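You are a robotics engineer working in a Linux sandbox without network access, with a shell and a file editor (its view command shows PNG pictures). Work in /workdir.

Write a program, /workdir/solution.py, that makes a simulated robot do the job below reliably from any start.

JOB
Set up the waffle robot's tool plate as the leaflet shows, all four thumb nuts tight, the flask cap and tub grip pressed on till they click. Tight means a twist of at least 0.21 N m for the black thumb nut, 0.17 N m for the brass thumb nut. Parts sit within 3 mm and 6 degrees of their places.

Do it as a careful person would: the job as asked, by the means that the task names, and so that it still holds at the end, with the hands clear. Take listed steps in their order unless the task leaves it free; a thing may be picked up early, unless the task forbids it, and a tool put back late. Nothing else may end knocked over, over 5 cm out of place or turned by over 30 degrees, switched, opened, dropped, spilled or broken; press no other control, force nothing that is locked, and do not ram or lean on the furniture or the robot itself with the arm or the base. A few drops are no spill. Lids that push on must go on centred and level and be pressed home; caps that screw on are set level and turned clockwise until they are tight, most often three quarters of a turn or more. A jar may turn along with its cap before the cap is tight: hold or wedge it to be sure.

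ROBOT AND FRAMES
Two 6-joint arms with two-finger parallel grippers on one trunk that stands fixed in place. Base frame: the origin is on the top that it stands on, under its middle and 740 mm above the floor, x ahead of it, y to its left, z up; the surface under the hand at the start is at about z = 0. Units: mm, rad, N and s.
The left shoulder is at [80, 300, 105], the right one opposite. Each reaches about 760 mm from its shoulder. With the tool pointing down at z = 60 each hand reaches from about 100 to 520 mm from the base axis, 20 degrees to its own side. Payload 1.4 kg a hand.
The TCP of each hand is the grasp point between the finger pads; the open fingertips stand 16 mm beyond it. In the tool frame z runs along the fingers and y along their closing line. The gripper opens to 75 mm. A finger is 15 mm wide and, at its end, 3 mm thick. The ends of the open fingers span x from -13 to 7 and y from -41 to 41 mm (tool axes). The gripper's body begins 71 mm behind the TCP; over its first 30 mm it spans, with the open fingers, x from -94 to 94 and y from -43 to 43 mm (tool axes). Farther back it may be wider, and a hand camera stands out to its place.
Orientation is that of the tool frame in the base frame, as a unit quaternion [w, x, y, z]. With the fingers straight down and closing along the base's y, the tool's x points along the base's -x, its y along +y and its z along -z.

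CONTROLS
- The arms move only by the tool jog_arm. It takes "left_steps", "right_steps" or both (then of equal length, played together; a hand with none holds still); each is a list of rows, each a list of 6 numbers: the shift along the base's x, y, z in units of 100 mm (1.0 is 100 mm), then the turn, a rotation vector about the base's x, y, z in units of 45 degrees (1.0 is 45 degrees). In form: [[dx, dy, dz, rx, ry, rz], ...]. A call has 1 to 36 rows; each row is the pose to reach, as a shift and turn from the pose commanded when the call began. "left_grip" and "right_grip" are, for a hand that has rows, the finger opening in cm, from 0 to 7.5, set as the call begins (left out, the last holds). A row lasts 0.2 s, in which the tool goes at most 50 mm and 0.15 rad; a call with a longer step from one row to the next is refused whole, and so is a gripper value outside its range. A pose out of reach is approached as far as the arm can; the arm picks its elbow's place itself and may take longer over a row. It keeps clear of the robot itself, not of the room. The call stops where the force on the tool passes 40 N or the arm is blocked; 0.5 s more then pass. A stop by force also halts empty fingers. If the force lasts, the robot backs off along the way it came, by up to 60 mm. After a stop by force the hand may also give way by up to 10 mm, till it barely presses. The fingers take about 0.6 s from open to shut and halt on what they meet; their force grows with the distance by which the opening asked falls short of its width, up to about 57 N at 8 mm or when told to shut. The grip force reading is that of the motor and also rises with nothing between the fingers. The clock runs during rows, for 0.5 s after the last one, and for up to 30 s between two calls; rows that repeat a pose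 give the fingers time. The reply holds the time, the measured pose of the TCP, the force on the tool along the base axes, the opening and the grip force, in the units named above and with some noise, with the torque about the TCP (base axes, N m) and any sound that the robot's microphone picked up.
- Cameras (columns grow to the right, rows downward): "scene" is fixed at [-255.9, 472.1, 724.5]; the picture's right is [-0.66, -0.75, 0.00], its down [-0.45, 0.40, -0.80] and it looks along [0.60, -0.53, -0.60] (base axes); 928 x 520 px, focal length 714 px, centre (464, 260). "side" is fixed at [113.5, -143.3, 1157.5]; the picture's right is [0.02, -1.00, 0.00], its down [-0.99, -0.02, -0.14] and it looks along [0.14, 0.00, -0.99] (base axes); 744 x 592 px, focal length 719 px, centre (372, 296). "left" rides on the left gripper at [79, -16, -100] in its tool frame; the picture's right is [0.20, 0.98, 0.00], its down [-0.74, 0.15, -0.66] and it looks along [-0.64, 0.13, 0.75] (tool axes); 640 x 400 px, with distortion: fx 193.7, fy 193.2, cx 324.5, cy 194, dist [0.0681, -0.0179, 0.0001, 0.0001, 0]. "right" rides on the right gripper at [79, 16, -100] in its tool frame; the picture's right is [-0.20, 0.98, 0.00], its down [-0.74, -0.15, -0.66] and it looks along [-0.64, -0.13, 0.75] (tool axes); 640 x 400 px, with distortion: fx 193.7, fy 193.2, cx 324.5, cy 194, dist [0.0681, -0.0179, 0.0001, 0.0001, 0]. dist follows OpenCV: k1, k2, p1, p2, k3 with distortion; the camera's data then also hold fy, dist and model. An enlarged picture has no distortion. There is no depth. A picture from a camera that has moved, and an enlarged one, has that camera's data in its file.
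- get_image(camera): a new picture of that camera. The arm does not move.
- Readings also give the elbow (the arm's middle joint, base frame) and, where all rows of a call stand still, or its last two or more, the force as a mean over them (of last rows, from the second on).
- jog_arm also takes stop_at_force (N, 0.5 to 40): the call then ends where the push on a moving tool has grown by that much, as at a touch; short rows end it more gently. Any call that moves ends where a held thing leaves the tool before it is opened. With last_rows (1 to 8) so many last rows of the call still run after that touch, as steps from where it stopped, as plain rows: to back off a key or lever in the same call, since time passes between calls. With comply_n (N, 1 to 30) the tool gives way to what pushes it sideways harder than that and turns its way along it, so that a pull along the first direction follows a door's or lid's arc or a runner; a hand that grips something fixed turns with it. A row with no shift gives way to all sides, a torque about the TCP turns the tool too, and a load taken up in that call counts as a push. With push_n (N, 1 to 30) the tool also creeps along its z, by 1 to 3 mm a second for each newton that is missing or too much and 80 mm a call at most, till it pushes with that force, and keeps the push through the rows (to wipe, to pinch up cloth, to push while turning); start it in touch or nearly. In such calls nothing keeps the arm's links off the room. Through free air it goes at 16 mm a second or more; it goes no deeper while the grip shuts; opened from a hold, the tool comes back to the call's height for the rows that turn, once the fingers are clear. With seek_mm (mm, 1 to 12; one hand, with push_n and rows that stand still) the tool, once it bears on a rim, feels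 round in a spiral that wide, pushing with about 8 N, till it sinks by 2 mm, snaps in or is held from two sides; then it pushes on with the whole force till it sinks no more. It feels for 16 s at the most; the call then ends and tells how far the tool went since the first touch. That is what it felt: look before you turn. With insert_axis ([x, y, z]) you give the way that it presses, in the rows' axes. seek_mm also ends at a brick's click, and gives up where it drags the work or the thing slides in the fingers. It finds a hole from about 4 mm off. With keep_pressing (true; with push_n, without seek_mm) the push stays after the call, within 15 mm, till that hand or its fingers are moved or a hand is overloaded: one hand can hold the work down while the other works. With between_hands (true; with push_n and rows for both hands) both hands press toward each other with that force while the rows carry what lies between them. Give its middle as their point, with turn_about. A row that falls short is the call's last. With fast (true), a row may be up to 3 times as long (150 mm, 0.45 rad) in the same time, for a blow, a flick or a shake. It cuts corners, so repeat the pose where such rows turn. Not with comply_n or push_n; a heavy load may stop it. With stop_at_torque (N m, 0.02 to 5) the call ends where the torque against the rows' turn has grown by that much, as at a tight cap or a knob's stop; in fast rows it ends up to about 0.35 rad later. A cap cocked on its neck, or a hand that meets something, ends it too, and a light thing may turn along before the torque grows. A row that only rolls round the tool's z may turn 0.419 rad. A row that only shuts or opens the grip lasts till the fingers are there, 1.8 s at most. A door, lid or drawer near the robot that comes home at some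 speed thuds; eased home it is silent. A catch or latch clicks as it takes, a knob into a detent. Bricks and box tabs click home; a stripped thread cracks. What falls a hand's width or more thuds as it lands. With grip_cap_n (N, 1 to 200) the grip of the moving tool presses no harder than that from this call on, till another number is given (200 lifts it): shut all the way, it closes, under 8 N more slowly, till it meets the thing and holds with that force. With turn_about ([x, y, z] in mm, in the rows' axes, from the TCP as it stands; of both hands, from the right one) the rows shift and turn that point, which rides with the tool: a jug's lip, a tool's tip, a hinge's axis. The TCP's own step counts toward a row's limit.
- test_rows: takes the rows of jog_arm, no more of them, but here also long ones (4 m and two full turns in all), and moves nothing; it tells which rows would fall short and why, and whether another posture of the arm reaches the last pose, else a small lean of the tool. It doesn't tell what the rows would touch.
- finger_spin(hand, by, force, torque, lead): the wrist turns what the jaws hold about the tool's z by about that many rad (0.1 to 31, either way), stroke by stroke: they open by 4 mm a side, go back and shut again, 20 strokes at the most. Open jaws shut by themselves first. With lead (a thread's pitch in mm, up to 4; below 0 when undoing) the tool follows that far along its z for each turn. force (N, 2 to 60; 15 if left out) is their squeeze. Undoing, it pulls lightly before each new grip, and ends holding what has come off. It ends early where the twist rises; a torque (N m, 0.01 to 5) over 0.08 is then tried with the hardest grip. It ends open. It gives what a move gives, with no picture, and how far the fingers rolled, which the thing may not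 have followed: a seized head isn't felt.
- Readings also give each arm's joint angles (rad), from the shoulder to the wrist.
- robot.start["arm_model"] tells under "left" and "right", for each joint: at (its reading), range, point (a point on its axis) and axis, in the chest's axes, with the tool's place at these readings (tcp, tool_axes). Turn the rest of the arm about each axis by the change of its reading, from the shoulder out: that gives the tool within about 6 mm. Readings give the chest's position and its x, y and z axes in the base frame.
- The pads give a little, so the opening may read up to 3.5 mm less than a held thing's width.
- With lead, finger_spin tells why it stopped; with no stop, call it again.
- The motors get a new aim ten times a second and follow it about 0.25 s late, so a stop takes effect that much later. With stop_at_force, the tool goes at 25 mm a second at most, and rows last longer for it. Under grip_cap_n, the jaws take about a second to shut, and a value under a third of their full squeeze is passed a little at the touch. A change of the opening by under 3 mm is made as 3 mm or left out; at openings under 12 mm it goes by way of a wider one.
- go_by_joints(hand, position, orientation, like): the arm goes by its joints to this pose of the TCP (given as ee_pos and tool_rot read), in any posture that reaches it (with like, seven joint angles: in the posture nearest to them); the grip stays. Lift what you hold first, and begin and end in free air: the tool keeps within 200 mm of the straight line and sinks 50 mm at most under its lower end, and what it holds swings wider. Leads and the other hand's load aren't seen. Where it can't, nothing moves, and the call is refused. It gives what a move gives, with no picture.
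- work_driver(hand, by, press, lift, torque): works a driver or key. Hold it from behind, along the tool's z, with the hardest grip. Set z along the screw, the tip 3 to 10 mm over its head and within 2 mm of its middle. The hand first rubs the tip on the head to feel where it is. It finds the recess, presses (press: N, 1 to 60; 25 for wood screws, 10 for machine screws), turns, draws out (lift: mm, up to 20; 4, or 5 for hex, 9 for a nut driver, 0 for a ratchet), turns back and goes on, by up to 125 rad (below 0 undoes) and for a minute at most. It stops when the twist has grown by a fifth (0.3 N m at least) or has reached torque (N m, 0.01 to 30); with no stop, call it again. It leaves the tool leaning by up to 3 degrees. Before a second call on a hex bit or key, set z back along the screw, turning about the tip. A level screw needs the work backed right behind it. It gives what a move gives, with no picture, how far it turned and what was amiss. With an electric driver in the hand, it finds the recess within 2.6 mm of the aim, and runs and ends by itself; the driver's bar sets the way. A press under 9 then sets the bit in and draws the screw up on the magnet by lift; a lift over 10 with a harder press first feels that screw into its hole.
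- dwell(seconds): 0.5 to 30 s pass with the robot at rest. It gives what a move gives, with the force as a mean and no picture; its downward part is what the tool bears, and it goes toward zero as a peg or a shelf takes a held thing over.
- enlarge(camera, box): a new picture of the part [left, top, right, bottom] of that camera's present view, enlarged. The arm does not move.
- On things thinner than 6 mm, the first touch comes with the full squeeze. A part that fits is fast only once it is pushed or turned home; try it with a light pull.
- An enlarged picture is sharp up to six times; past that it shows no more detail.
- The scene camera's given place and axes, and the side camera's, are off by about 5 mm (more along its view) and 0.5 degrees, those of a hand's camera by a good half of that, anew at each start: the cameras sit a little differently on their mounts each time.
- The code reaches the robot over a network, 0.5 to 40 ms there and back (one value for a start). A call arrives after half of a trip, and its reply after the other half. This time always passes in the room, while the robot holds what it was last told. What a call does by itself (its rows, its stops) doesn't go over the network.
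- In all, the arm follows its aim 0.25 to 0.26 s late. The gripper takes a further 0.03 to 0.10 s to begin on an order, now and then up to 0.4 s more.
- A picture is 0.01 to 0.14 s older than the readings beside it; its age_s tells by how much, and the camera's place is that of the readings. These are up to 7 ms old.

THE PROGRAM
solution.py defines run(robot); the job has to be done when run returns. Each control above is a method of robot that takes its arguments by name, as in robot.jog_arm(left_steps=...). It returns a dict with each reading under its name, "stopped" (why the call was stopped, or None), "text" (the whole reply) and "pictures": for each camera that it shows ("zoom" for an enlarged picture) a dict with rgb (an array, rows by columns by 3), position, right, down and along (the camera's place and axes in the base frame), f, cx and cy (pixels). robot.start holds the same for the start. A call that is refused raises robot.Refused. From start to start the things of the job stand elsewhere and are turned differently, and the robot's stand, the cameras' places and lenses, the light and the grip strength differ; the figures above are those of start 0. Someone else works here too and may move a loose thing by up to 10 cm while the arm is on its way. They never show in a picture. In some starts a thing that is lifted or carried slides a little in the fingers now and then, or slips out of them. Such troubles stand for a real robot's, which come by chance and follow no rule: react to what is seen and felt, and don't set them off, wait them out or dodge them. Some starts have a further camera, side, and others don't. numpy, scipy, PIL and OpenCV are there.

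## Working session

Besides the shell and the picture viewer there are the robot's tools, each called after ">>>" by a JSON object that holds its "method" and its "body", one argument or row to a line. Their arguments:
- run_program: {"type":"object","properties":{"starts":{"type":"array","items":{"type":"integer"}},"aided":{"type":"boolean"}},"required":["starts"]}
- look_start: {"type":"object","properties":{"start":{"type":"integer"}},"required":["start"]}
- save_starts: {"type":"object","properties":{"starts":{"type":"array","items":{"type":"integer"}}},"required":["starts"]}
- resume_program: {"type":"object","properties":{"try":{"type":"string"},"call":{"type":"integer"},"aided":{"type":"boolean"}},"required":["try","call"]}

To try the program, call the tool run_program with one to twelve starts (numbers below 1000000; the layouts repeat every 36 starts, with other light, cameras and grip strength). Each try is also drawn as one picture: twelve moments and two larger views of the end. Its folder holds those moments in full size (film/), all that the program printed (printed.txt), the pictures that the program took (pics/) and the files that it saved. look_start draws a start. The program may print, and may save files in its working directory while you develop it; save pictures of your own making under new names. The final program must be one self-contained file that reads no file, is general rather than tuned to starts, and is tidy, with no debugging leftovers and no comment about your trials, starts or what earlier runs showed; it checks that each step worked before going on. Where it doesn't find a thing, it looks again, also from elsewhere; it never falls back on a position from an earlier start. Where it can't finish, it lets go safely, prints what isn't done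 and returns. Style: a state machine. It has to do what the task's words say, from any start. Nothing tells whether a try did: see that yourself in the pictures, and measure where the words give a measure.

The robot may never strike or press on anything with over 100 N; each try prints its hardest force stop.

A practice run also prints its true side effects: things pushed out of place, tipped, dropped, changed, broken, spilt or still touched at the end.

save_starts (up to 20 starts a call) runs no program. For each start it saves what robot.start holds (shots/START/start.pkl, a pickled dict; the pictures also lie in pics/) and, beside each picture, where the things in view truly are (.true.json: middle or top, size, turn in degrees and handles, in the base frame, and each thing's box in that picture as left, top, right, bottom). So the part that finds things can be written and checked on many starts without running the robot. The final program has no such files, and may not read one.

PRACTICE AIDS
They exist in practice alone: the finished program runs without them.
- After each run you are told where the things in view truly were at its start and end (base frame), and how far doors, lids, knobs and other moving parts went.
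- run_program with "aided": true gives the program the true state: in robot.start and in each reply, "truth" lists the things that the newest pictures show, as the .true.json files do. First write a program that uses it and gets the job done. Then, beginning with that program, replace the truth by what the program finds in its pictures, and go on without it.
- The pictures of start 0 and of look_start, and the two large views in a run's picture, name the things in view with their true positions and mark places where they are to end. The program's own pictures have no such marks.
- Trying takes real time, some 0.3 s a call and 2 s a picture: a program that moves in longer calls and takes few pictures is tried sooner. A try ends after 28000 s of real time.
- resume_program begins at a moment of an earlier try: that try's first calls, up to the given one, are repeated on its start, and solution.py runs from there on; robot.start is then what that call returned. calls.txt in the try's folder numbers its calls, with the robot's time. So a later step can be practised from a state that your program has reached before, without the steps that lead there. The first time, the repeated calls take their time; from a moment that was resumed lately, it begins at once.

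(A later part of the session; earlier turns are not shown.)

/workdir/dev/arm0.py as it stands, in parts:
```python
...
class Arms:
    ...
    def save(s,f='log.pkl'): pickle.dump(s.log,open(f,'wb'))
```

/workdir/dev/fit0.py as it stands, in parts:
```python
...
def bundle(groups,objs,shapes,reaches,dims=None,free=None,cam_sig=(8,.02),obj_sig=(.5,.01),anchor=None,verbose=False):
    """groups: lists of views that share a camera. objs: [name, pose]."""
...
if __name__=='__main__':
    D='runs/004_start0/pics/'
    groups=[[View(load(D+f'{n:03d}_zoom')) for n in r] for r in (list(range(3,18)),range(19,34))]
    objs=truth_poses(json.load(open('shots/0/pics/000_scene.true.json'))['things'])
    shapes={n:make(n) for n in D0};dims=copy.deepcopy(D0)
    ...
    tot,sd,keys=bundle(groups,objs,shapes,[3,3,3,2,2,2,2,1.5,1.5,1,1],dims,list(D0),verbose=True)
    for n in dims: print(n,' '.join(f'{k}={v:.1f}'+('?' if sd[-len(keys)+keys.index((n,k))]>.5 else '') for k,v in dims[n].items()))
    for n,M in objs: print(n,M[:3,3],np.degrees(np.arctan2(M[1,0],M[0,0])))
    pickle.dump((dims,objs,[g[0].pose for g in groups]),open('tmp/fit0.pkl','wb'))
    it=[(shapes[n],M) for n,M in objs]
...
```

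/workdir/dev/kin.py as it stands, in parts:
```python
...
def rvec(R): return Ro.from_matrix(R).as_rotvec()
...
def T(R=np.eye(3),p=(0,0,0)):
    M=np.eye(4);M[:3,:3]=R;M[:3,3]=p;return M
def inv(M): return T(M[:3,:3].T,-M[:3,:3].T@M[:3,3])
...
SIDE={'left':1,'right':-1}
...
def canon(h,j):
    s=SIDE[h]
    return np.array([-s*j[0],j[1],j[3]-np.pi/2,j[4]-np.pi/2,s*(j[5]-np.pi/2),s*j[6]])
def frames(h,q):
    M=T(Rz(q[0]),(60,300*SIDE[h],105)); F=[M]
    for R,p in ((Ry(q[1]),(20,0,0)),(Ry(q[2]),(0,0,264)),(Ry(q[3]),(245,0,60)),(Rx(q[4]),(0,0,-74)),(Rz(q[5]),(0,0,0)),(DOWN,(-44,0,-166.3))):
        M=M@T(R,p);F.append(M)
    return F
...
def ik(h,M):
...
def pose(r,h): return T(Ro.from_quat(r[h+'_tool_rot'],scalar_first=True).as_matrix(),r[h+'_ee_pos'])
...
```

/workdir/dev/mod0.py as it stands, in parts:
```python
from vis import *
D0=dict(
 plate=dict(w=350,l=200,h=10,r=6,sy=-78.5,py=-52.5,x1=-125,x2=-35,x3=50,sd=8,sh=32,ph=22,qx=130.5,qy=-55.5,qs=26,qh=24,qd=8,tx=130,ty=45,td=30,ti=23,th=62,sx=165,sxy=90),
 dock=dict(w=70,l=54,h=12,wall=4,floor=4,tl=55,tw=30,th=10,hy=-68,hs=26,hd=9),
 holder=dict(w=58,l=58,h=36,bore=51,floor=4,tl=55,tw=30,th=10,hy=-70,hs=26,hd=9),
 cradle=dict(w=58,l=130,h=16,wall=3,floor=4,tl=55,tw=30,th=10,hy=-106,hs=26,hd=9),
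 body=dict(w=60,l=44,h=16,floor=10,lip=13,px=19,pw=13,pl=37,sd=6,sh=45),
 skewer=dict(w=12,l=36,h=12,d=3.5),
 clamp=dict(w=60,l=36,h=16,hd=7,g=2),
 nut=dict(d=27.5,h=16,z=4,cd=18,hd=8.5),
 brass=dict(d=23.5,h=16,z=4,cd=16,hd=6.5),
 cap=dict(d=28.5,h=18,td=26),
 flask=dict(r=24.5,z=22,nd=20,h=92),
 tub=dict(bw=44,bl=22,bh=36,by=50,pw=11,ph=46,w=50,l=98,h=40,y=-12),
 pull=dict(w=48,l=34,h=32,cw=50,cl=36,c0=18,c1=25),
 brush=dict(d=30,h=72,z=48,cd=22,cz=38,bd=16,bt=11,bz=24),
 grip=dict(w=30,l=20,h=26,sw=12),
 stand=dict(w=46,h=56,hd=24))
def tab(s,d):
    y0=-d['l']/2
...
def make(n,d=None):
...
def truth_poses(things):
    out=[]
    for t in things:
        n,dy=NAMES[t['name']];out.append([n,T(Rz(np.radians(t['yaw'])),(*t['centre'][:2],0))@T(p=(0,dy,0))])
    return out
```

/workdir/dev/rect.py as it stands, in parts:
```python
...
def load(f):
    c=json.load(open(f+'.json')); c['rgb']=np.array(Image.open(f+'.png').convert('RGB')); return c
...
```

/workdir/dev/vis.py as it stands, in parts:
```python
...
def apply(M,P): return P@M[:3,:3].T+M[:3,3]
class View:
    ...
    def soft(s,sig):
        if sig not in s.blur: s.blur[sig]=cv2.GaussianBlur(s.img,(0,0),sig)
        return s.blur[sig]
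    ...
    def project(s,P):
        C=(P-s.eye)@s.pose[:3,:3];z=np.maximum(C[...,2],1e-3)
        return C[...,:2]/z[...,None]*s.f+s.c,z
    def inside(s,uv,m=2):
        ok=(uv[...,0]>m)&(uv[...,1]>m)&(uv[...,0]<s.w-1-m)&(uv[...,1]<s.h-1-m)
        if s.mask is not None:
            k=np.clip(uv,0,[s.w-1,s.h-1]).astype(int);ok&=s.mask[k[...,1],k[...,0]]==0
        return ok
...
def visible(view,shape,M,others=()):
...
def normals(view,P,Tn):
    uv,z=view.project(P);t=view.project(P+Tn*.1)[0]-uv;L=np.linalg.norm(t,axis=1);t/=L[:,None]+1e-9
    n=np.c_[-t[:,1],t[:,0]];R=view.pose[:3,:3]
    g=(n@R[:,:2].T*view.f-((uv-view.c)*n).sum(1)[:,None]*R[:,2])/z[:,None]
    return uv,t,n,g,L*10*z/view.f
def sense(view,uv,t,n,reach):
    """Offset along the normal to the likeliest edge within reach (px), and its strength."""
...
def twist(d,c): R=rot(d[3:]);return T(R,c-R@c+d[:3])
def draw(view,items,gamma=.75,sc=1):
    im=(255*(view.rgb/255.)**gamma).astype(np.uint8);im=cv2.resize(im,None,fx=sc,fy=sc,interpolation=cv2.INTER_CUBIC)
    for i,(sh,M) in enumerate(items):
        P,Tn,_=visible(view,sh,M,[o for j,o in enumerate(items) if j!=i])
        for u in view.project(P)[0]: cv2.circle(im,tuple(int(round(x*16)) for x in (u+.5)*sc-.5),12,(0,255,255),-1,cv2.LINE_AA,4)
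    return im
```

View /workdir/tmp/a.png

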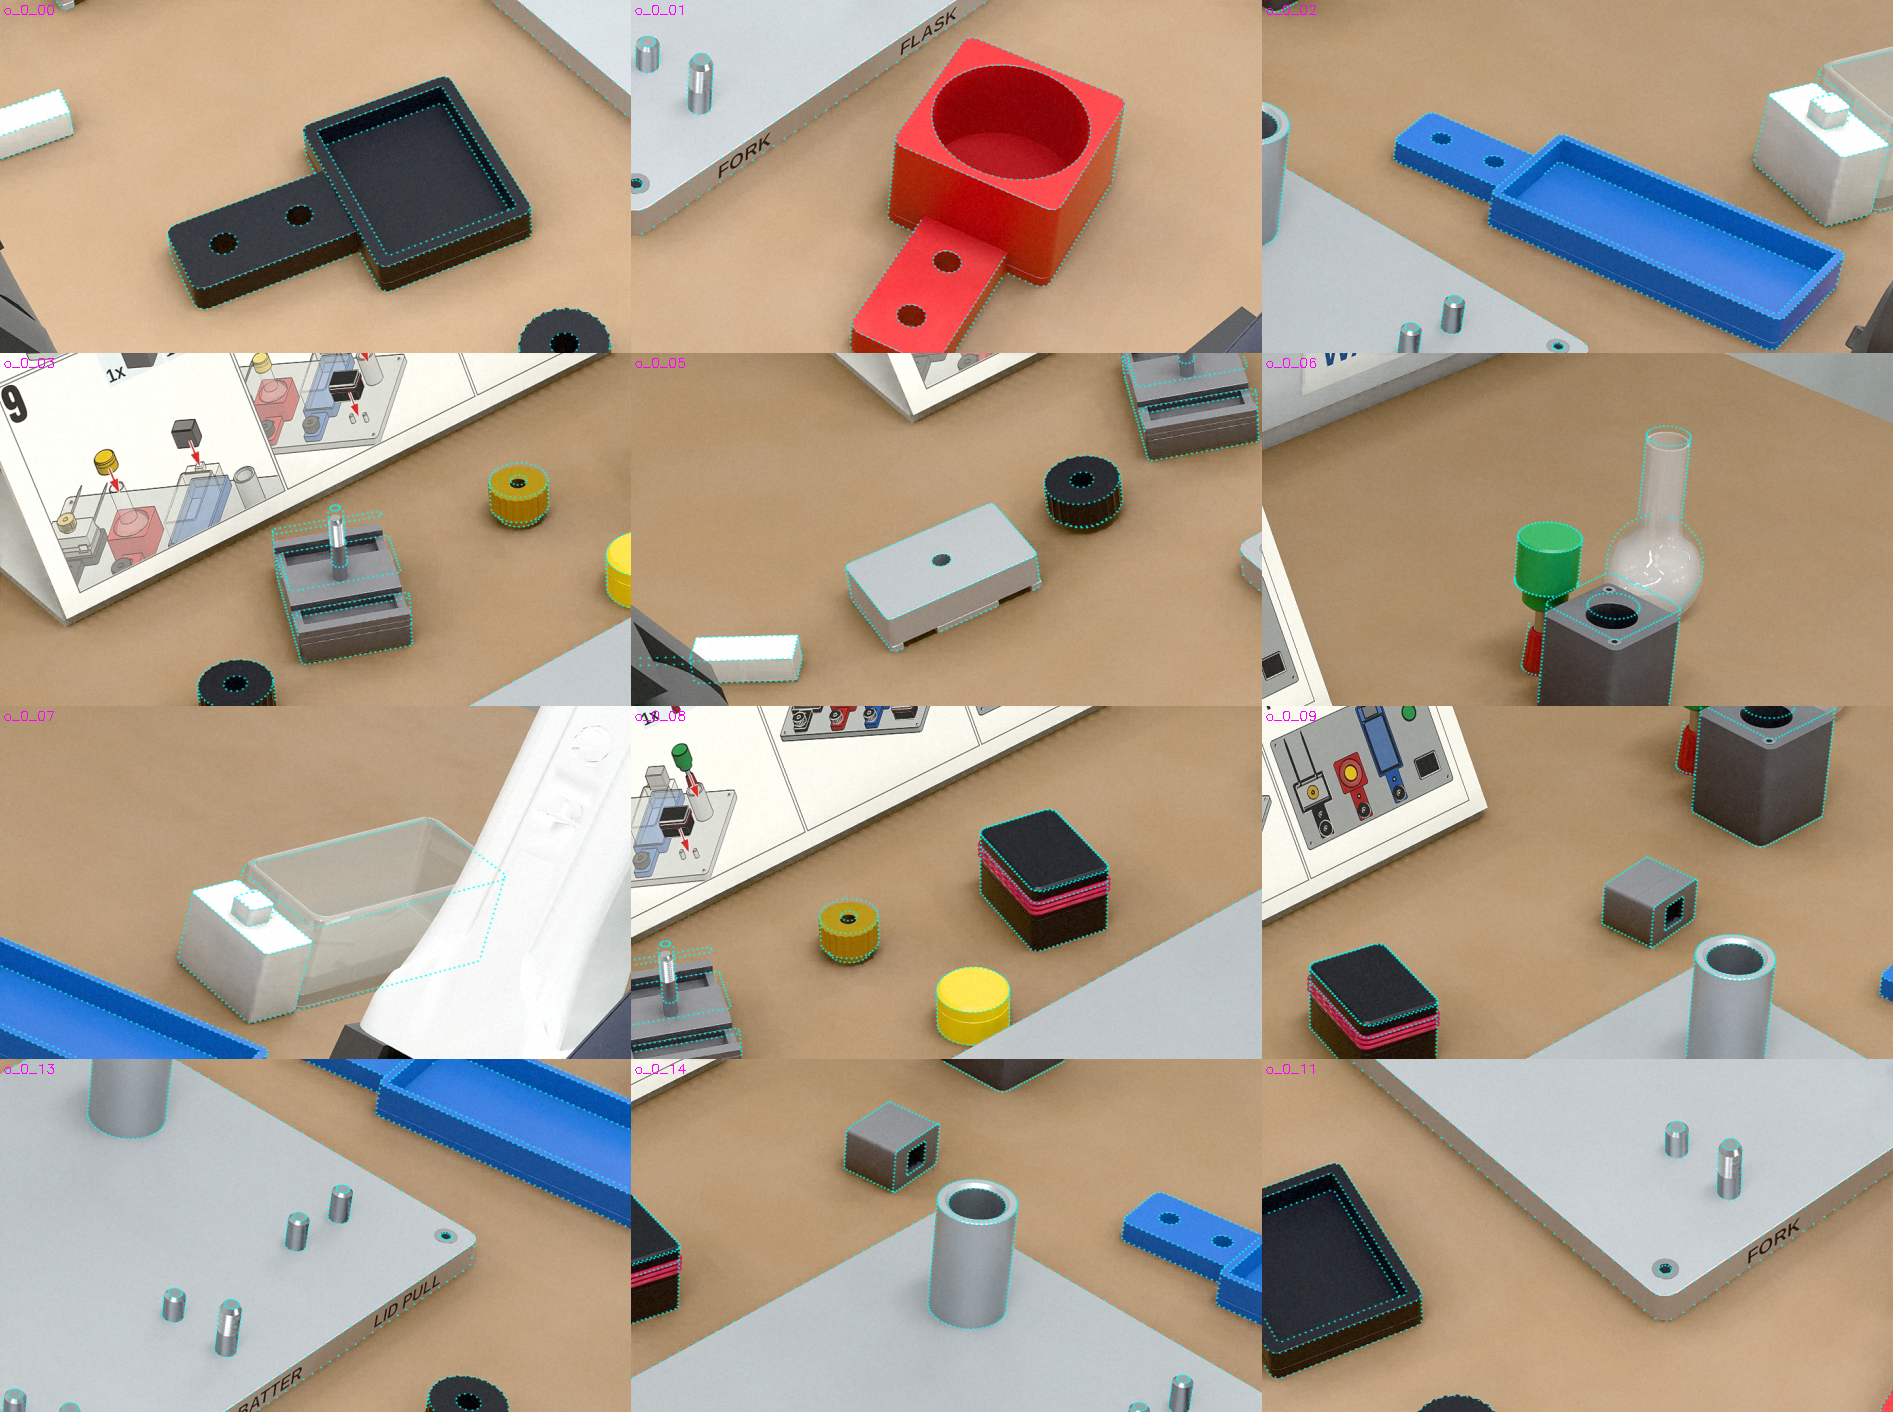

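```bash
cd /workdir && python3 - <<'EOF'
import re
s=open('dev/mod0.py').read()
a=s.index('D0=dict(');b=s.index('def tab')
s=s[:a]+'''D0=dict(
 plate=dict(w=350,l=200,h=12,r=6,sy=-78,py=-52,x1=-125,x2=-35,x3=50,sd=8,sh=34,ph=23,qx=130,qy=-55,qs=26,qh=26,qd=8,tx=130,ty=45,td=32,ti=23,th=64,sx=165,sxy=90),
 dock=dict(w=70,l=54,h=12,wall=4,floor=4,tl=55,tw=30,th=10,hy=-67,hs=26,hd=9),
 holder=dict(w=58,l=58,h=36,bore=51,floor=4,tl=55,tw=30,th=10,hy=-69,hs=26,hd=9),
 cradle=dict(w=58,l=130,h=16,wall=3,floor=4,tl=55,tw=30,th=10,hy=-105,hs=26,hd=9),
 body=dict(w=60,l=44,h=17,floor=11,lip=14,px=19,pw=13,pl=37,sd=6,sh=45),
 skewer=dict(w=12,l=36,h=12,d=3.5),
 clamp=dict(w=60,l=36,h=16,hd=7,g=2),
 nut=dict(d=28,h=16,z=4,cd=20,hd=8.7),
 brass=dict(d=24,h=16,z=4,cd=17,hd=6.6),
 cap=dict(d=29,h=18,td=26),
 flask=dict(r=24.3,z=22,nd=21,h=92),
 tub=dict(bw=50,bl=24,bh=36,by=49,pw=12,ph=45,w=50,l=98,h=42,y=-12),
 pull=dict(w=50,l=36,h=32,cw=53,cl=39,c0=18,c1=25),
 brush=dict(d=30,h=72,z=48,cd=22,cz=38,bd=16,bt=12,bz=24),
 grip=dict(w=32,l=22,h=27,sw=12.5),
 stand=dict(w=46,h=54,hd=24))
'''+s[b:]
open('dev/mod0.py','w').write(s)
EOF
cat > dev/fit1.py <<'EOF'
from fit0 import *
D='runs/004_start0/pics/'
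groups=[[View(load(D+f'{n:03d}_zoom')) for n in r] for r in (list(range(3,18)),range(19,34))]
_,objs,cams=pickle.load(open('tmp/fit0.pkl','rb'))
given=[g[0].pose.copy() for g in groups]
for g,c in zip(groups,cams):
    for v in g: v.pose=c.copy()
objs[:16]=truth_poses(json.load(open('shots/0/pics/000_scene.true.json'))['things'])
objs[17][1][2,3]=11
shapes={n:make(n) for n in D0};dims=copy.deepcopy(D0)
bundle(groups,objs,shapes,[2,1.5,1.5,1,1,1],cam_sig=(30,.05))
tot,sd,keys=bundle(groups,objs,shapes,[1.5,1.5,1,1,1,.7],dims,list(D0),verbose=True,cam_sig=(30,.05))
for g,G in zip(groups,given): print('cam err',g[0].eye-G[:3,3],np.degrees(rvec(g[0].pose[:3,:3]@G[:3,:3].T)))
for n in dims: print(n,' '.join(f'{k}={v:.1f}'+('?' if sd[-len(keys)+keys.index((n,k))]>.5 else '') for k,v in dims[n].items()))
pickle.dump((dims,objs,[g[0].pose for g in groups]),open('tmp/fit1.pkl','wb'))
it=[(shapes[n],M) for n,M in objs]
def crop(v,n,size=110):
    M=[M for m,M in objs if m==n][0];c=apply(M,shapes[n].mid[None]);u,z=v.project(c);u=u[0];r=int(size/2*v.f/z[0])
    sc=480/(2*r);im=draw(v,it,sc=2)
    return cv2.resize(cv2.getRectSubPix(im,(4*r,4*r),tuple(u*2)),(480,480),interpolation=cv2.INTER_AREA)
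L=[crop(groups[g][i],n,s) for g,i,n,s in ((0,3,'body',80),(1,3,'body',80),(0,6,'flask',110),(1,6,'flask',90),(0,7,'tub',140),(1,7,'tub',140),(0,8,'pull',70),(0,6,'brush',90))]
Image.fromarray(np.vstack([np.hstack(L[:4]),np.hstack(L[4:])])).save('tmp/a.png')
EOF
export OMP_NUM_THREADS=1; python3 dev/fit1.py
```

```text
1.5 0.24127162985794656
1.5 0.16411984169348676
1 0.12166069150868705
1 0.11773346681944395
1 0.11695691211182305
0.7 0.10289076979600946
cam err [-1.45  1.5   1.41] [-0.29 -0.62  0.44]
cam err [-3.   -0.37  2.05] [-0.    0.12  0.23]
plate w=350.3 l=200.0 h=11.7 r=6.8 sy=-77.9 py=-51.9 x1=-125.0 x2=-34.9 x3=50.2 sd=8.2 sh=33.9 ph=22.7 qx=130.4 qy=-54.9 qs=26.0 qh=25.7 qd=8.2 tx=130.3 ty=45.3 td=31.9 ti=22.9 th=63.5 sx=165.3 sxy=90.0
dock w=70.1 l=54.0 h=11.6 wall=4.2 floor=3.6 tl=55.1 tw=30.0 th=9.5 hy=-67.1 hs=26.0 hd=8.8
holder w=57.7 l=57.7 h=35.7 bore=51.0 floor=4.0? tl=55.0 tw=29.7 th=9.6 hy=-69.0 hs=26.0 hd=9.0
cradle w=58.0 l=130.0 h=15.7 wall=3.2 floor=3.9 tl=55.0 tw=29.9 th=9.7 hy=-105.1 hs=26.0 hd=8.7
body w=60.1 l=43.8 h=15.6 floor=11.0? lip=12.6 px=19.0 pw=12.8 pl=37.1 sd=5.8 sh=44.8
skewer w=12.1 l=36.0 h=10.8 d=2.5
clamp w=60.1 l=36.0 h=15.5 hd=6.8 g=2.0?
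nut d=28.0 h=15.7 z=4.7 cd=18.9? hd=8.7
brass d=24.0 h=15.7 z=4.6 cd=17.9 hd=6.6
cap d=29.1 h=17.3 td=26.0?
flask r=24.1 z=19.9 nd=21.0 h=92.1
tub bw=50.4 bl=24.0 bh=35.5 by=48.8? pw=11.8 ph=43.6 w=49.6 l=99.0 h=42.6 y=-12.2?
pull w=50.3 l=36.1 h=31.1 cw=52.6 cl=38.3 c0=17.4 c1=24.5
brush d=29.9 h=71.4 z=47.8 cd=21.9 cz=37.7 bd=16.6 bt=13.0 bz=24.2?
grip w=31.8 l=21.9 h=27.1 sw=12.6
stand w=45.9 h=51.7 hd=24.0
```

View /workdir/tmp/a.png

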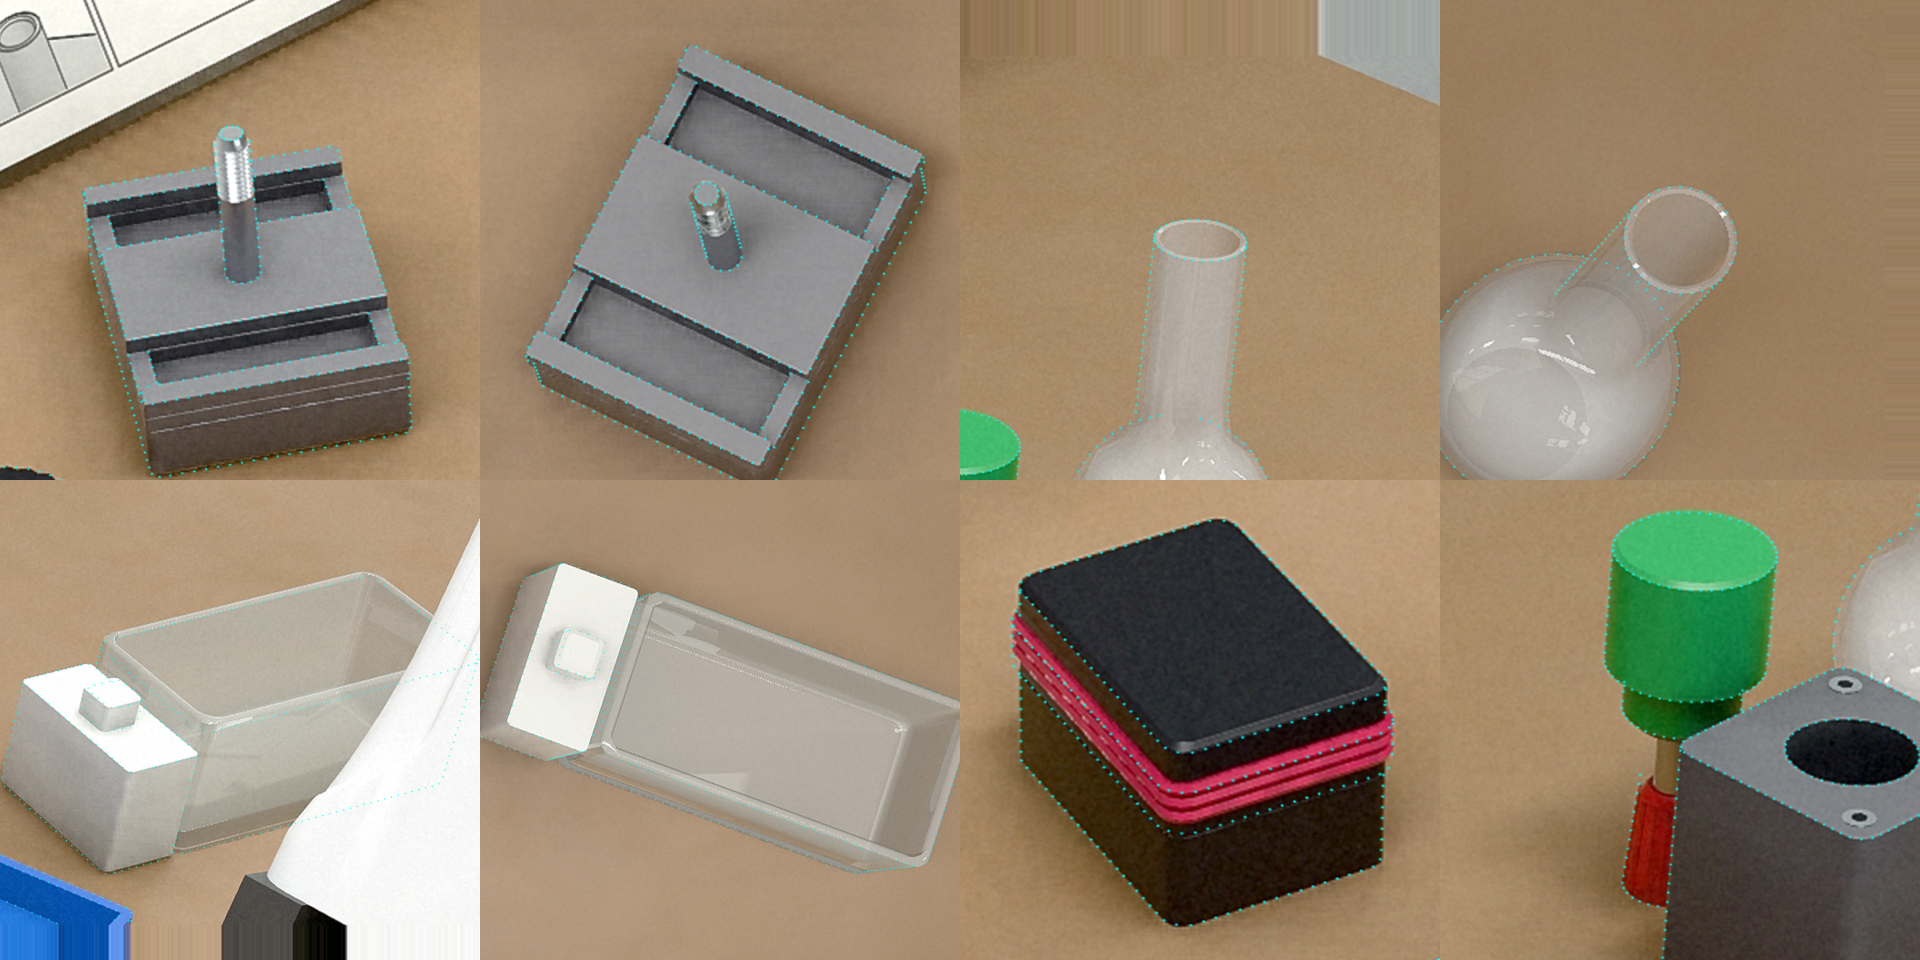

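```bash
cd /workdir && python3 - <<'EOF'
s=open('dev/mod0.py').read()
for a,b in (("h=17,floor=11,lip=14","h=16,floor=10,lip=13"),("r=24.3,z=22","r=24.2,z=20"),("ph=45,w=50,l=98,h=42","ph=44,w=50,l=99,h=43"),("cw=53,cl=39,c0=18,c1=25","cw=52.6,cl=38.6,c0=19.5,c1=25"),("w=46,h=54","w=46,h=52"),("z=4,cd=20","z=5,cd=19"),("z=4,cd=17","z=5,cd=18"),("d=3.5)","d=3)"),("r=6,sy","r=7,sy"),("qx=130,","qx=130.2,")):
    assert a in s,a; s=s.replace(a,b)
open('dev/mod0.py','w').write(s)
EOF
cat > dev/hand0.py <<'EOF'
from fit0 import *
import itertools
run=sys.argv[1];log=pickle.load(open(run+'/log.pkl','rb'))
shapes={n:make(n) for n in D0}
st=int(run.split('start')[1])
if st==0: objs=pickle.load(open('tmp/fit1.pkl','rb'))[1]
else:
    objs=truth_poses(json.load(open(f'shots/{st}/pics/000_scene.true.json'))['things'])
    groups=[[View(e['pic'])] for e in log[:2]]
    bundle(groups,objs,shapes,[20,15,10,8,6,4,3,3,2],obj_sig=(.001,.0001))
    v=groups[1][0];best=[]
    for x in range(300,340,4):
        for y in range(-100,40,4):
            M=T(Rz(-np.pi/2),(x,y,0));P,Tn,_=visible(v,shapes['plate'],M);uv,t,n,G,fs=normals(v,P,Tn);d,S=sense(v,uv,t,n,3);best.append(((S*np.exp(-d*d/4)).sum(),x,y))
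    _,x,y=max(best);objs.append(['plate',T(Rz(-np.pi/2),(x,y,0))]);bundle(groups,objs,shapes,[6,4,3,3,2,2,2]);print(objs[-1][1][:3,3])
def score(v,P,Tn,ws,c,sig):
    g=v.soft(sig);gx=cv2.Sobel(g,-1,1,0)/8*sig;gy=cv2.Sobel(g,-1,0,1)/8*sig;L=g.mean(2)*.05+3
    A=np.dstack([(gx*gx).sum(2),(gx*gy).sum(2)*2,(gy*gy).sum(2)]);A/=(A[...,0]+A[...,2]+L*L)[...,None]
    uv,t,n,G,fs=normals(v,P,Tn);W=np.c_[n[:,0]**2-.5,n[:,0]*n[:,1],n[:,1]**2-.5]
    Rs=Ro.from_rotvec(ws).as_matrix()
    Q=np.einsum('kji,nj->kni',Rs,P-c)+c;u,z=v.project(Q);ok=v.inside(u);k=np.clip(np.round(u),0,[v.w-1,v.h-1]).astype(int)
    return ((A[k[...,1],k[...,0]]*W).sum(2)*ok).sum(1)
out=[]
for h in SIDE:
    es=[e for e in log if e['cam']==h and 'dist' in e['pic']]
    vs=[View(e['pic']) for e in es]
    mask=cv2.dilate((np.percentile([v.rgb.max(2) for v in vs],85,axis=0)<95).astype(np.uint8),np.ones((7,7),np.uint8))
    for e,v in zip(es,vs):
        v.mask=mask;G=v.pose.copy();R0=pose(e['read'],h);c=R0[:3,3]
        def pts():
            L=[visible(v,shapes[n],M) for n,M in objs]
            keep=[np.arange(0,len(l[0]),max(1,int(5/(2*v.f/np.median(v.project(l[0])[1]))))) if len(l[0]) else np.zeros(0,int) for l in L]
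            return np.vstack([l[0][k] for l,k in zip(L,keep)]),np.vstack([l[1][k] for l,k in zip(L,keep)])
        for rng,stp,sig in ((7,1,3),(1,.4,1.5)):
            ws=np.radians(np.array(list(itertools.product(np.arange(-rng,rng+.01,stp),repeat=3))))
            s=score(v,*pts(),ws,c,sig);v.pose=twist(np.r_[0,0,0,ws[s.argmax()]],c)@v.pose
        for R in (8,8,6,6,4,4,3,2,2,2):
            P,Tn=pts();uv,t,n,g,fs=normals(v,P,Tn);d,S=sense(v,uv,t,n,R);w=S*(fs>.25)/(1+(d/(.25*R))**2)
            J=-np.c_[g,np.cross(P-c,g)];H=J.T@(J*w[:,None])+np.diag([.01]*3+[100]*3)
            v.pose=twist(np.linalg.solve(H,J.T@(w*d)),c)@v.pose
        X=v.pose@inv(G);Tt=X@R0;q=canon(h,e['read'][h+'_joint angles'])
        inl=(S*(abs(d)<.7)).sum()/len(d)
        out.append(dict(h=h,q=q,read=R0,cam=v.pose.copy(),given=G,inl=inl,cmd=e['cmd'][h],F=e['read'][h+'_force']))
        print(h[0],np.round(np.degrees(q)).astype(int),'dp',Tt[:3,3]-c,'rot tool',np.degrees(R0[:3,:3].T@rvec(X[:3,:3])),f'{inl:.2f}',len(d))
pickle.dump(out,open(f'tmp/hand_{st}.pkl','wb'))
EOF
export OMP_NUM_THREADS=1; python3 dev/hand0.py runs/005_start14 > tmp/h14.txt & python3 dev/hand0.py runs/005_start0; wait; cat tmp/h14.txt | awk 'NR%3==1'
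```

```text
l [-45  30 -23 -10   4  72] dp [-0.81 -5.09  0.63] rot tool [ 0.58 -0.82  1.6 ] 0.80 551
l [-69  41 -46  -5 -14 -73] dp [-4.05 -2.52 -1.44] rot tool [-0.86  0.32  1.67] 0.82 686
l [-66  34 -33 -15   9  37] dp [-5.26 -6.75 -1.1 ] rot tool [-0.17 -0.83  1.76] 0.73 1042
l [-51  34 -32 -16   4  42] dp [-1.46 -5.29 -0.08] rot tool [-0.22 -1.    1.57] 0.77 947
l [-54  15 -12 -17  -9 -24] dp [-4.03 -4.1   0.83] rot tool [-1.05 -0.53  1.73] 0.80 790
l [-60  36 -28 -36  -5  -3] dp [-3.63 -3.44 -0.72] rot tool [-0.76 -0.69  1.77] 0.69 704
l [-58  42 -41  -9  -2  -8] dp [-5.07 -5.93 -0.76] rot tool [-0.68 -0.74  1.76] 0.78 739
l [-59  17 -12 -13  10  46] dp [-2.79 -6.06 -0.01] rot tool [ 0.06 -0.95  1.48] 0.76 906
l [-47  42 -50 -13  19  56] dp [-1.82 -4.94  1.59] rot tool [ 0.28 -0.68  1.5 ] 0.81 562
l [-59  28 -23 -13  10  68] dp [-2.04 -5.98 -0.46] rot tool [ 0.2  -0.92  1.54] 0.75 754
l [-53  23 -19 -28  -1   9] dp [-4.69 -5.36  0.68] rot tool [-0.62 -0.87  1.91] 0.72 730
l [-55  24 -14 -15   1  40] dp [-1.52 -5.22 -0.47] rot tool [-0.05 -1.06  1.43] 0.76 1078
l [-47  29 -19 -18 -17 -58] dp [-4.36 -3.12  0.9 ] rot tool [-1.16 -0.02  1.94] 0.77 840
l [-59  12   1 -31  21  40] dp [-3.   -5.03  0.54] rot tool [-0.17 -0.87  1.38] 0.74 965
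l [-56  32 -29 -24  -1  16] dp [-4.43 -5.42  0.59] rot tool [-0.51 -0.9   1.82] 0.72 689
l [-57  30 -26 -13  -2  20] dp [-2.18 -5.11 -0.78] rot tool [-0.59 -1.05  1.51] 0.75 1065
l [-51  16  -5 -36  -5  -1] dp [-5.08 -5.12  0.99] rot tool [-0.76 -0.75  1.94] 0.70 753
l [-66  44 -52  -7   3  -7] dp [-5.74 -5.72 -1.01] rot tool [-0.65 -0.69  1.68] 0.74 664
l [-68  41 -40 -22  10   5] dp [-4.12 -4.35 -1.96] rot tool [-0.53 -0.61  1.57] 0.68 732
l [-55  27 -19 -22  13  58] dp [-3.28 -6.46  0.26] rot tool [ 0.16 -0.8   1.7 ] 0.76 928
l [-49  34 -42  -8 -17 -56] dp [-4.2  -3.69  0.45] rot tool [-0.99 -0.08  1.98] 0.78 671
l [-67  35 -28 -12   6 -72] dp [-5.75 -2.76 -1.47] rot tool [-0.86 -0.    1.56] 0.82 643
l [-58  40 -50  -9  -1 -17] dp [-5.73 -5.42 -0.34] rot tool [-0.8  -0.63  1.92] 0.75 606
l [-64  28 -29 -21 -15 -49] dp [-3.82 -2.5  -0.87] rot tool [-0.98  0.07  1.7 ] 0.74 703
r [ 43  14   0 -40   5  24] dp [1.07 4.19 0.6 ] rot tool [-1.8  -1.26 -3.83] 0.77 549
r [ 14   4   2 -26   7  24] dp [3.65 2.26 2.08] rot tool [-1.77 -1.66 -3.61] 0.73 669
r [ 53  10   6 -37 -21 -57] dp [-0.41 -2.21 -0.95] rot tool [-1.13  1.62 -3.58] 0.73 738
r [ 55   6   7 -31  20  65] dp [-3.18  6.36  0.55] rot tool [-0.44 -1.89 -3.44] 0.82 690
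r [ 23  -7  20 -17  21  83] dp [0.17 8.12 2.53] rot tool [ 0.56 -2.51 -3.64] 0.75 683
r [ 51  20 -13 -16  -4 -45] dp [ 0.25 -0.16 -1.26] rot tool [-1.52  1.11 -3.55] 0.74 857
r [ 34  35 -28 -21   6  -2] dp [3.26 0.77 0.11] rot tool [-1.9  -0.4  -3.49] 0.69 742
r [ 11  -8  10 -13   8  72] dp [2.15 7.71 1.08] rot tool [-0.03 -2.73 -3.59] 0.75 716
r [ 42   3  10 -18   3 -69] dp [-1.25 -1.56  0.34] rot tool [-1.13  1.54 -3.37] 0.73 987
r [ 16   0   6 -16 -14 -63] dp [-1.77 -0.8   0.96] rot tool [-1.57  1.8  -3.32] 0.71 710
r [ 41  -9  14 -12  18  49] dp [-0.34  7.28  1.28] rot tool [-0.87 -2.15 -3.51] 0.82 599
r [  5 -19  25 -12   2 -33] dp [1.3  0.54 1.43] rot tool [-2.6   0.4  -3.64] 0.75 755
r [ 39  21 -12 -32   8  33] dp [1.12 4.31 0.63] rot tool [-1.5  -1.59 -3.67] 0.75 598
r [ 45  11   1 -10 -10 -52] dp [ 0.17 -0.21 -0.74] rot tool [-1.71  1.4  -3.17] 0.74 1089
r [  4   3  11 -12  -9 -48] dp [ 0.1  -1.01  1.02] rot tool [-2.32  1.18 -3.33] 0.69 758
r [ 36   8   4 -20  22  75] dp [-1.38  7.4   1.99] rot tool [ 0.01 -2.32 -3.64] 0.79 752
r [ 51  -2  16 -30   2 -23] dp [ 0.93  1.13 -0.44] rot tool [-1.85  0.32 -3.51] 0.74 658
r [38  7  1 -8  2 28] dp [ 0.22  6.57 -1.6 ] rot tool [-1.7  -1.82 -3.53] 0.78 704
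r [ 43   4  12 -32 -23 -64] dp [-1.6  -2.29 -0.55] rot tool [-0.99  1.78 -3.41] 0.74 756
r [ 42  31 -38 -13  -4 -17] dp [ 1.1   2.28 -0.13] rot tool [-1.93  0.24 -3.72] 0.77 574
r [ 43  13  -2 -20   3  57] dp [-0.37  6.36 -1.59] rot tool [-0.93 -2.13 -3.38] 0.81 683
r [ 61  -3  17 -18   0  69] dp [-5.72  6.96 -2.85] rot tool [-0.58 -2.44 -3.32] 0.79 639
r [ 50  21 -12 -18  -4  -7] dp [ 0.18  3.09 -1.63] rot tool [-2.19 -0.14 -3.7 ] 0.76 526
r [  4   8   5 -21  13  55] dp [4.12 4.44 1.46] rot tool [-0.69 -2.64 -3.49] 0.75 750
[315.08 -49.88   0.  ]
l [-62  13  -5 -19 -14 -73] dp [-1.39 -9.1   1.21] rot tool [-2.25 -0.67  0.13] 0.62 573
l [-39  22 -21 -10  -6 -23] dp [ 0.24 -2.7   1.75] rot tool [-1.14 -2.41 -0.05] 0.76 599
l [-41  -4   9 -19  -8 -25] dp [-0.87 -3.88  2.26] rot tool [-1.28 -2.3   0.23] 0.68 691
l [-66  32 -33 -21  -5 -18] dp [-2.14 -6.2   0.92] rot tool [-0.76 -1.97  0.09] 0.66 479
l [-55  26 -16 -16  -3  32] dp [-2.9  -2.39 -0.64] rot tool [ 0.86 -2.18 -0.26] 0.67 1062
l [-55  27 -23 -14   0  60] dp [-6.46 -3.87  0.09] rot tool [ 1.6  -1.01 -0.1 ] 0.70 940
l [-51  25 -13 -18   6 -74] dp [ 0.99 -6.47  1.22] rot tool [-2.11 -1.07 -0.65] 0.72 467
l [-49   7   5 -19  10  68] dp [-6.71 -4.14  1.51] rot tool [ 1.94 -0.63 -0.45] 0.67 805
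r [ 53  14  -5 -14   6  23] dp [10.09 -3.21 -3.33] rot tool [-1.69  2.49 -3.82] 0.60 488
r [ 54  27 -23  -9   7  80] dp [ 3.97  0.17 -7.83] rot tool [-2.98 -0.71 -3.55] 0.84 633
r [ 46 -16  17 -24   8  35] dp [ 9.03 -1.87 -6.5 ] rot tool [-2.01  1.62 -3.43] 0.74 562
r [ 56   2  13 -30  -5   6] dp [ 8.46 -4.42 -5.47] rot tool [-0.59  2.82 -4.04] 0.60 609
r [ 47  40 -51  -5  -5 -36] dp [-1.19 -4.15  1.7 ] rot tool [ 4.34  2.22 -3.48] 0.44 652
r [ 51   9  -5 -17  22  74] dp [ 5.28  0.2  -5.87] rot tool [-2.52 -0.26 -2.65] 0.82 591
r [ 53   4   4 -23  -3 -11] dp [10.13 -7.51 -6.07] rot tool [ 0.22  2.7  -4.01] 0.59 887
r [ 65  36 -36  -9  -2  20] dp [13.88 -5.13 -6.71] rot tool [-1.71  2.5  -3.95] 0.75 538
```

```bash
cd /workdir && cat > dev/cal0.py <<'EOF'
import pickle,sys
from kin import *
np.set_printoptions(precision=2,suppress=True,linewidth=200)
AX=[2,1,1,1,0,2]
def torques(F):
    pts=[(apply1(F[1],(0,0,132)),1.2),(apply1(F[2],(120,0,50)),1.0),(F[3][:3,3],.4),(F[4][:3,3],.4),(apply1(F[5],(-10,0,-70)),.7)]
    first=[1,2,3,4,5];t=np.zeros(6)
    for (p,m),f in zip(pts,first):
        for j in range(f+1): t[j]+=F[j][:3,AX[j]]@np.cross(p-F[j][:3,3],(0,0,-9.81*m))/1000
    return t
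def apply1(M,p): return M[:3,:3]@np.array(p,float)+M[:3,3]
def cols(e):
    h=e['h'];F=frames(h,e['q']);c=e['read'][:3,3];tq=torques(F)
    def r(a,p): return np.r_[np.cross(a,c-p),a]*np.pi/180
    def t(a): return np.r_[a,0,0,0]
    Jq=[r(F[j][:3,AX[j]],F[j][:3,3]) for j in range(6)]
    lag=np.degrees(ik(h,e['cmd'])-e['q'])
    B=np.array([60,300*SIDE[h],0.]);I=np.eye(3);Rt=F[-1][:3,:3]
    return dict(off=Jq,baseT=[t(a) for a in I],baseR=[r(a,B) for a in I[:2]],camT=[t(a) for a in Rt.T],camR=[r(a,e['given'][:3,3]) for a in Rt.T[:2]],
      flex=[Jq[j]*tq[j] for j in (1,2,3,4)],play=[Jq[j]*np.tanh(lag[j]/.05) for j in range(6)],lag=[Jq[j]*lag[j] for j in range(6)],gain=[Jq[j]*e['q'][j] for j in range(6)],
      gplay=[Jq[j]*np.tanh(tq[j]/.05) for j in (2,3,4,5)],
      link=[t(F[1][:3,2]),t(F[2][:3,0]),t(F[3][:3,2])],skew=[r(F[1][:3,0],F[1][:3,3]),r(F[1][:3,2],F[1][:3,3]),r(F[2][:3,0],F[2][:3,3]),r(F[2][:3,2],F[2][:3,3]),r(F[3][:3,2],F[3][:3,3]),r(F[4][:3,1],F[4][:3,3])])
if __name__=='__main__':
  for sets in (['off'],['off','camT','camR'],['off','camT','camR','baseT','baseR'],['off','camT','camR','baseT','baseR','flex'],['off','camT','camR','baseT','baseR','play'],['off','camT','camR','baseT','baseR','gain'],['off','camT','camR','baseT','baseR','skew','link'],['off','camT','camR','baseT','baseR','gplay']):
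    print(sets)
    for st in (0,14):
        D=pickle.load(open(f'tmp/hand_{st}.pkl','rb'))
        for h in SIDE:
            E=[e for e in D if e['h']==h and e['inl']>.62];W=np.r_[[1/.3]*3,[1/np.radians(.1)]*3]
            A=np.vstack([np.array([c for s in sets for c in cols(e)[s]]).T*W[:,None] for e in E]);y=[]
            for e in E:
                X=e['cam']@inv(e['given']);c=e['read'][:3,3];y.append(np.r_[apply1(X,c)-c,rvec(X[:3,:3])]*W)
            y=np.concatenate(y);sig=np.concatenate([[{'off':2,'camT':3,'camR':.5,'baseT':5,'baseR':1,'link':3}.get(s,1)]*len(cols(E[0])[s]) for s in sets])
            x=np.linalg.solve(A.T@A+np.diag(1/sig**2),A.T@y);r=((y-A@x).reshape(-1,6)/W).std(0);r[3:]=np.degrees(r[3:])
            print('  ',st,h[0],len(E),r,x if len(sets)<4 or len(sets)==5 else x[-6:])
EOF
python3 dev/cal0.py
```

```text
['off']
   0 l 24 [1.44 1.56 1.08 0.28 0.26 0.13] [-1.15 -0.12  0.28 -0.79  0.88 -0.51]
   0 r 24 [1.9  2.24 1.07 0.24 0.18 0.14] [-0.42 -0.08  0.13 -0.56  2.28  3.9 ]
   14 l 23 [2.87 2.   1.97 0.22 0.23 0.14] [-0.57 -1.81  2.3  -2.65  0.06  0.64]
   14 r 14 [2.86 3.34 2.2  0.23 0.38 0.16] [-1.35  2.38 -1.79  1.88  0.9   5.27]
['off', 'camT', 'camR']
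   0 l 24 [0.91 0.73 0.92 0.15 0.15 0.13] [-0.74 -0.19  0.8  -1.18  0.51 -0.99 -0.09 -3.6  -1.38 -0.35 -0.17]
   0 r 24 [0.56 0.64 1.13 0.22 0.19 0.14] [-0.45 -0.32  0.78 -0.74  2.29  3.93 -3.24  0.04 -0.6   0.05 -0.26]
   14 l 23 [0.87 1.6  1.56 0.21 0.21 0.15] [-0.87 -1.16  1.72 -2.62 -0.16  1.07  2.82  3.32 -1.43 -0.41 -0.28]
   14 r 14 [1.08 2.04 1.51 0.21 0.2  0.17] [-1.26  1.68 -1.44  2.47  0.66  5.09 -4.25 -2.99  4.01 -0.3  -0.25]
['off', 'camT', 'camR', 'baseT', 'baseR']
   0 l 24 [0.79 0.54 0.3  0.08 0.09 0.12] [ 0.06  0.04  0.21 -1.11 -0.22 -1.57 -0.63 -3.59 -2.65 -0.2  -0.09 -3.28  0.73 -0.91  0.55 -0.51]
   0 r 24 [0.44 0.44 0.31 0.12 0.11 0.12] [-0.72  0.42  0.23 -0.71  2.89  4.06 -3.5  -0.01 -0.38 -0.02 -0.18 -0.61 -2.58 -0.29 -0.32 -0.66]
   14 l 23 [0.56 0.44 0.36 0.1  0.13 0.12] [ 0.31  0.19  0.23 -2.59 -0.84  0.04  2.04  3.38 -2.08 -0.23 -0.11 -7.98  1.75  0.51  0.4  -0.56]
   14 r 14 [0.87 0.63 0.29 0.14 0.17 0.2 ] [-0.39  0.21 -0.21  2.98  1.15  4.2  -3.71 -2.8   3.64  0.01 -0.36 12.29  0.7  -3.78 -0.27 -0.42]
['off', 'camT', 'camR', 'baseT', 'baseR', 'flex']
   0 l 24 [0.78 0.53 0.23 0.07 0.05 0.11] [ 0.26 -0.64  0.05  0.13  0.22  1.47]
   0 r 24 [0.44 0.41 0.22 0.06 0.04 0.11] [-0.19 -0.72  0.04  0.08  0.35  1.63]
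   14 l 23 [0.54 0.45 0.32 0.07 0.11 0.12] [ 0.3  -0.58  0.04  0.02  0.36  1.23]
   14 r 14 [0.82 0.51 0.31 0.09 0.13 0.18] [-0.05 -0.4   0.05  0.05  0.86  1.06]
['off', 'camT', 'camR', 'baseT', 'baseR', 'play']
   0 l 24 [0.58 0.45 0.24 0.07 0.07 0.1 ] [-0.13 -0.01  0.   -0.03 -0.08 -0.03]
   0 r 24 [0.42 0.44 0.31 0.12 0.1  0.12] [ 0.    0.01 -0.01 -0.03  0.02 -0.03]
   14 l 23 [0.5  0.4  0.3  0.09 0.1  0.08] [-0.03 -0.04 -0.03 -0.04 -0.12 -0.07]
   14 r 14 [0.52 0.3  0.26 0.13 0.15 0.17] [-0.18 -0.01 -0.01 -0.05 -0.08 -0.04]
['off', 'camT', 'camR', 'baseT', 'baseR', 'gain']
   0 l 24 [0.77 0.53 0.27 0.06 0.06 0.11] [-0.28  0.09 -0.07 -0.43 -0.68  0.  ]
   0 r 24 [0.44 0.42 0.24 0.08 0.05 0.11] [-0.04  0.26 -0.04 -0.46 -0.7  -0.02]
   14 l 23 [0.54 0.42 0.33 0.08 0.1  0.08] [ 0.07  0.32 -0.01 -0.34 -0.66 -0.12]
   14 r 14 [0.81 0.57 0.32 0.1  0.13 0.15] [-0.07  0.22 -0.13 -1.03 -0.59 -0.12]
['off', 'camT', 'camR', 'baseT', 'baseR', 'skew', 'link']
   0 l 24 [0.76 0.52 0.29 0.08 0.09 0.11] [ 0.19  0.02 -0.21 -0.1  -1.22  0.42]
   0 r 24 [0.37 0.34 0.25 0.11 0.12 0.11] [-0.25  0.16 -0.19  0.35 -0.93  0.2 ]
   14 l 23 [0.54 0.42 0.34 0.09 0.13 0.1 ] [-0.22  0.14 -0.33  0.74 -0.5  -0.04]
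   14 r 14 [0.8  0.48 0.26 0.13 0.17 0.14] [-0.48  0.36 -0.45 -0.09 -0.38  3.9 ]
['off', 'camT', 'camR', 'baseT', 'baseR', 'gplay']
   0 l 24 [0.77 0.55 0.32 0.07 0.06 0.11] [ 0.24 -0.71  0.04  0.32  0.14  0.09]
   0 r 24 [0.44 0.43 0.32 0.08 0.07 0.11] [-0.29 -0.7   0.06  0.09  0.13  0.07]
   14 l 23 [0.57 0.43 0.35 0.09 0.12 0.1 ] [ 0.35 -0.59  0.05  0.09  0.08  0.55]
   14 r 14 [0.83 0.54 0.29 0.12 0.13 0.19] [-0.25 -0.4   0.02  0.26  0.02  0.22]
```

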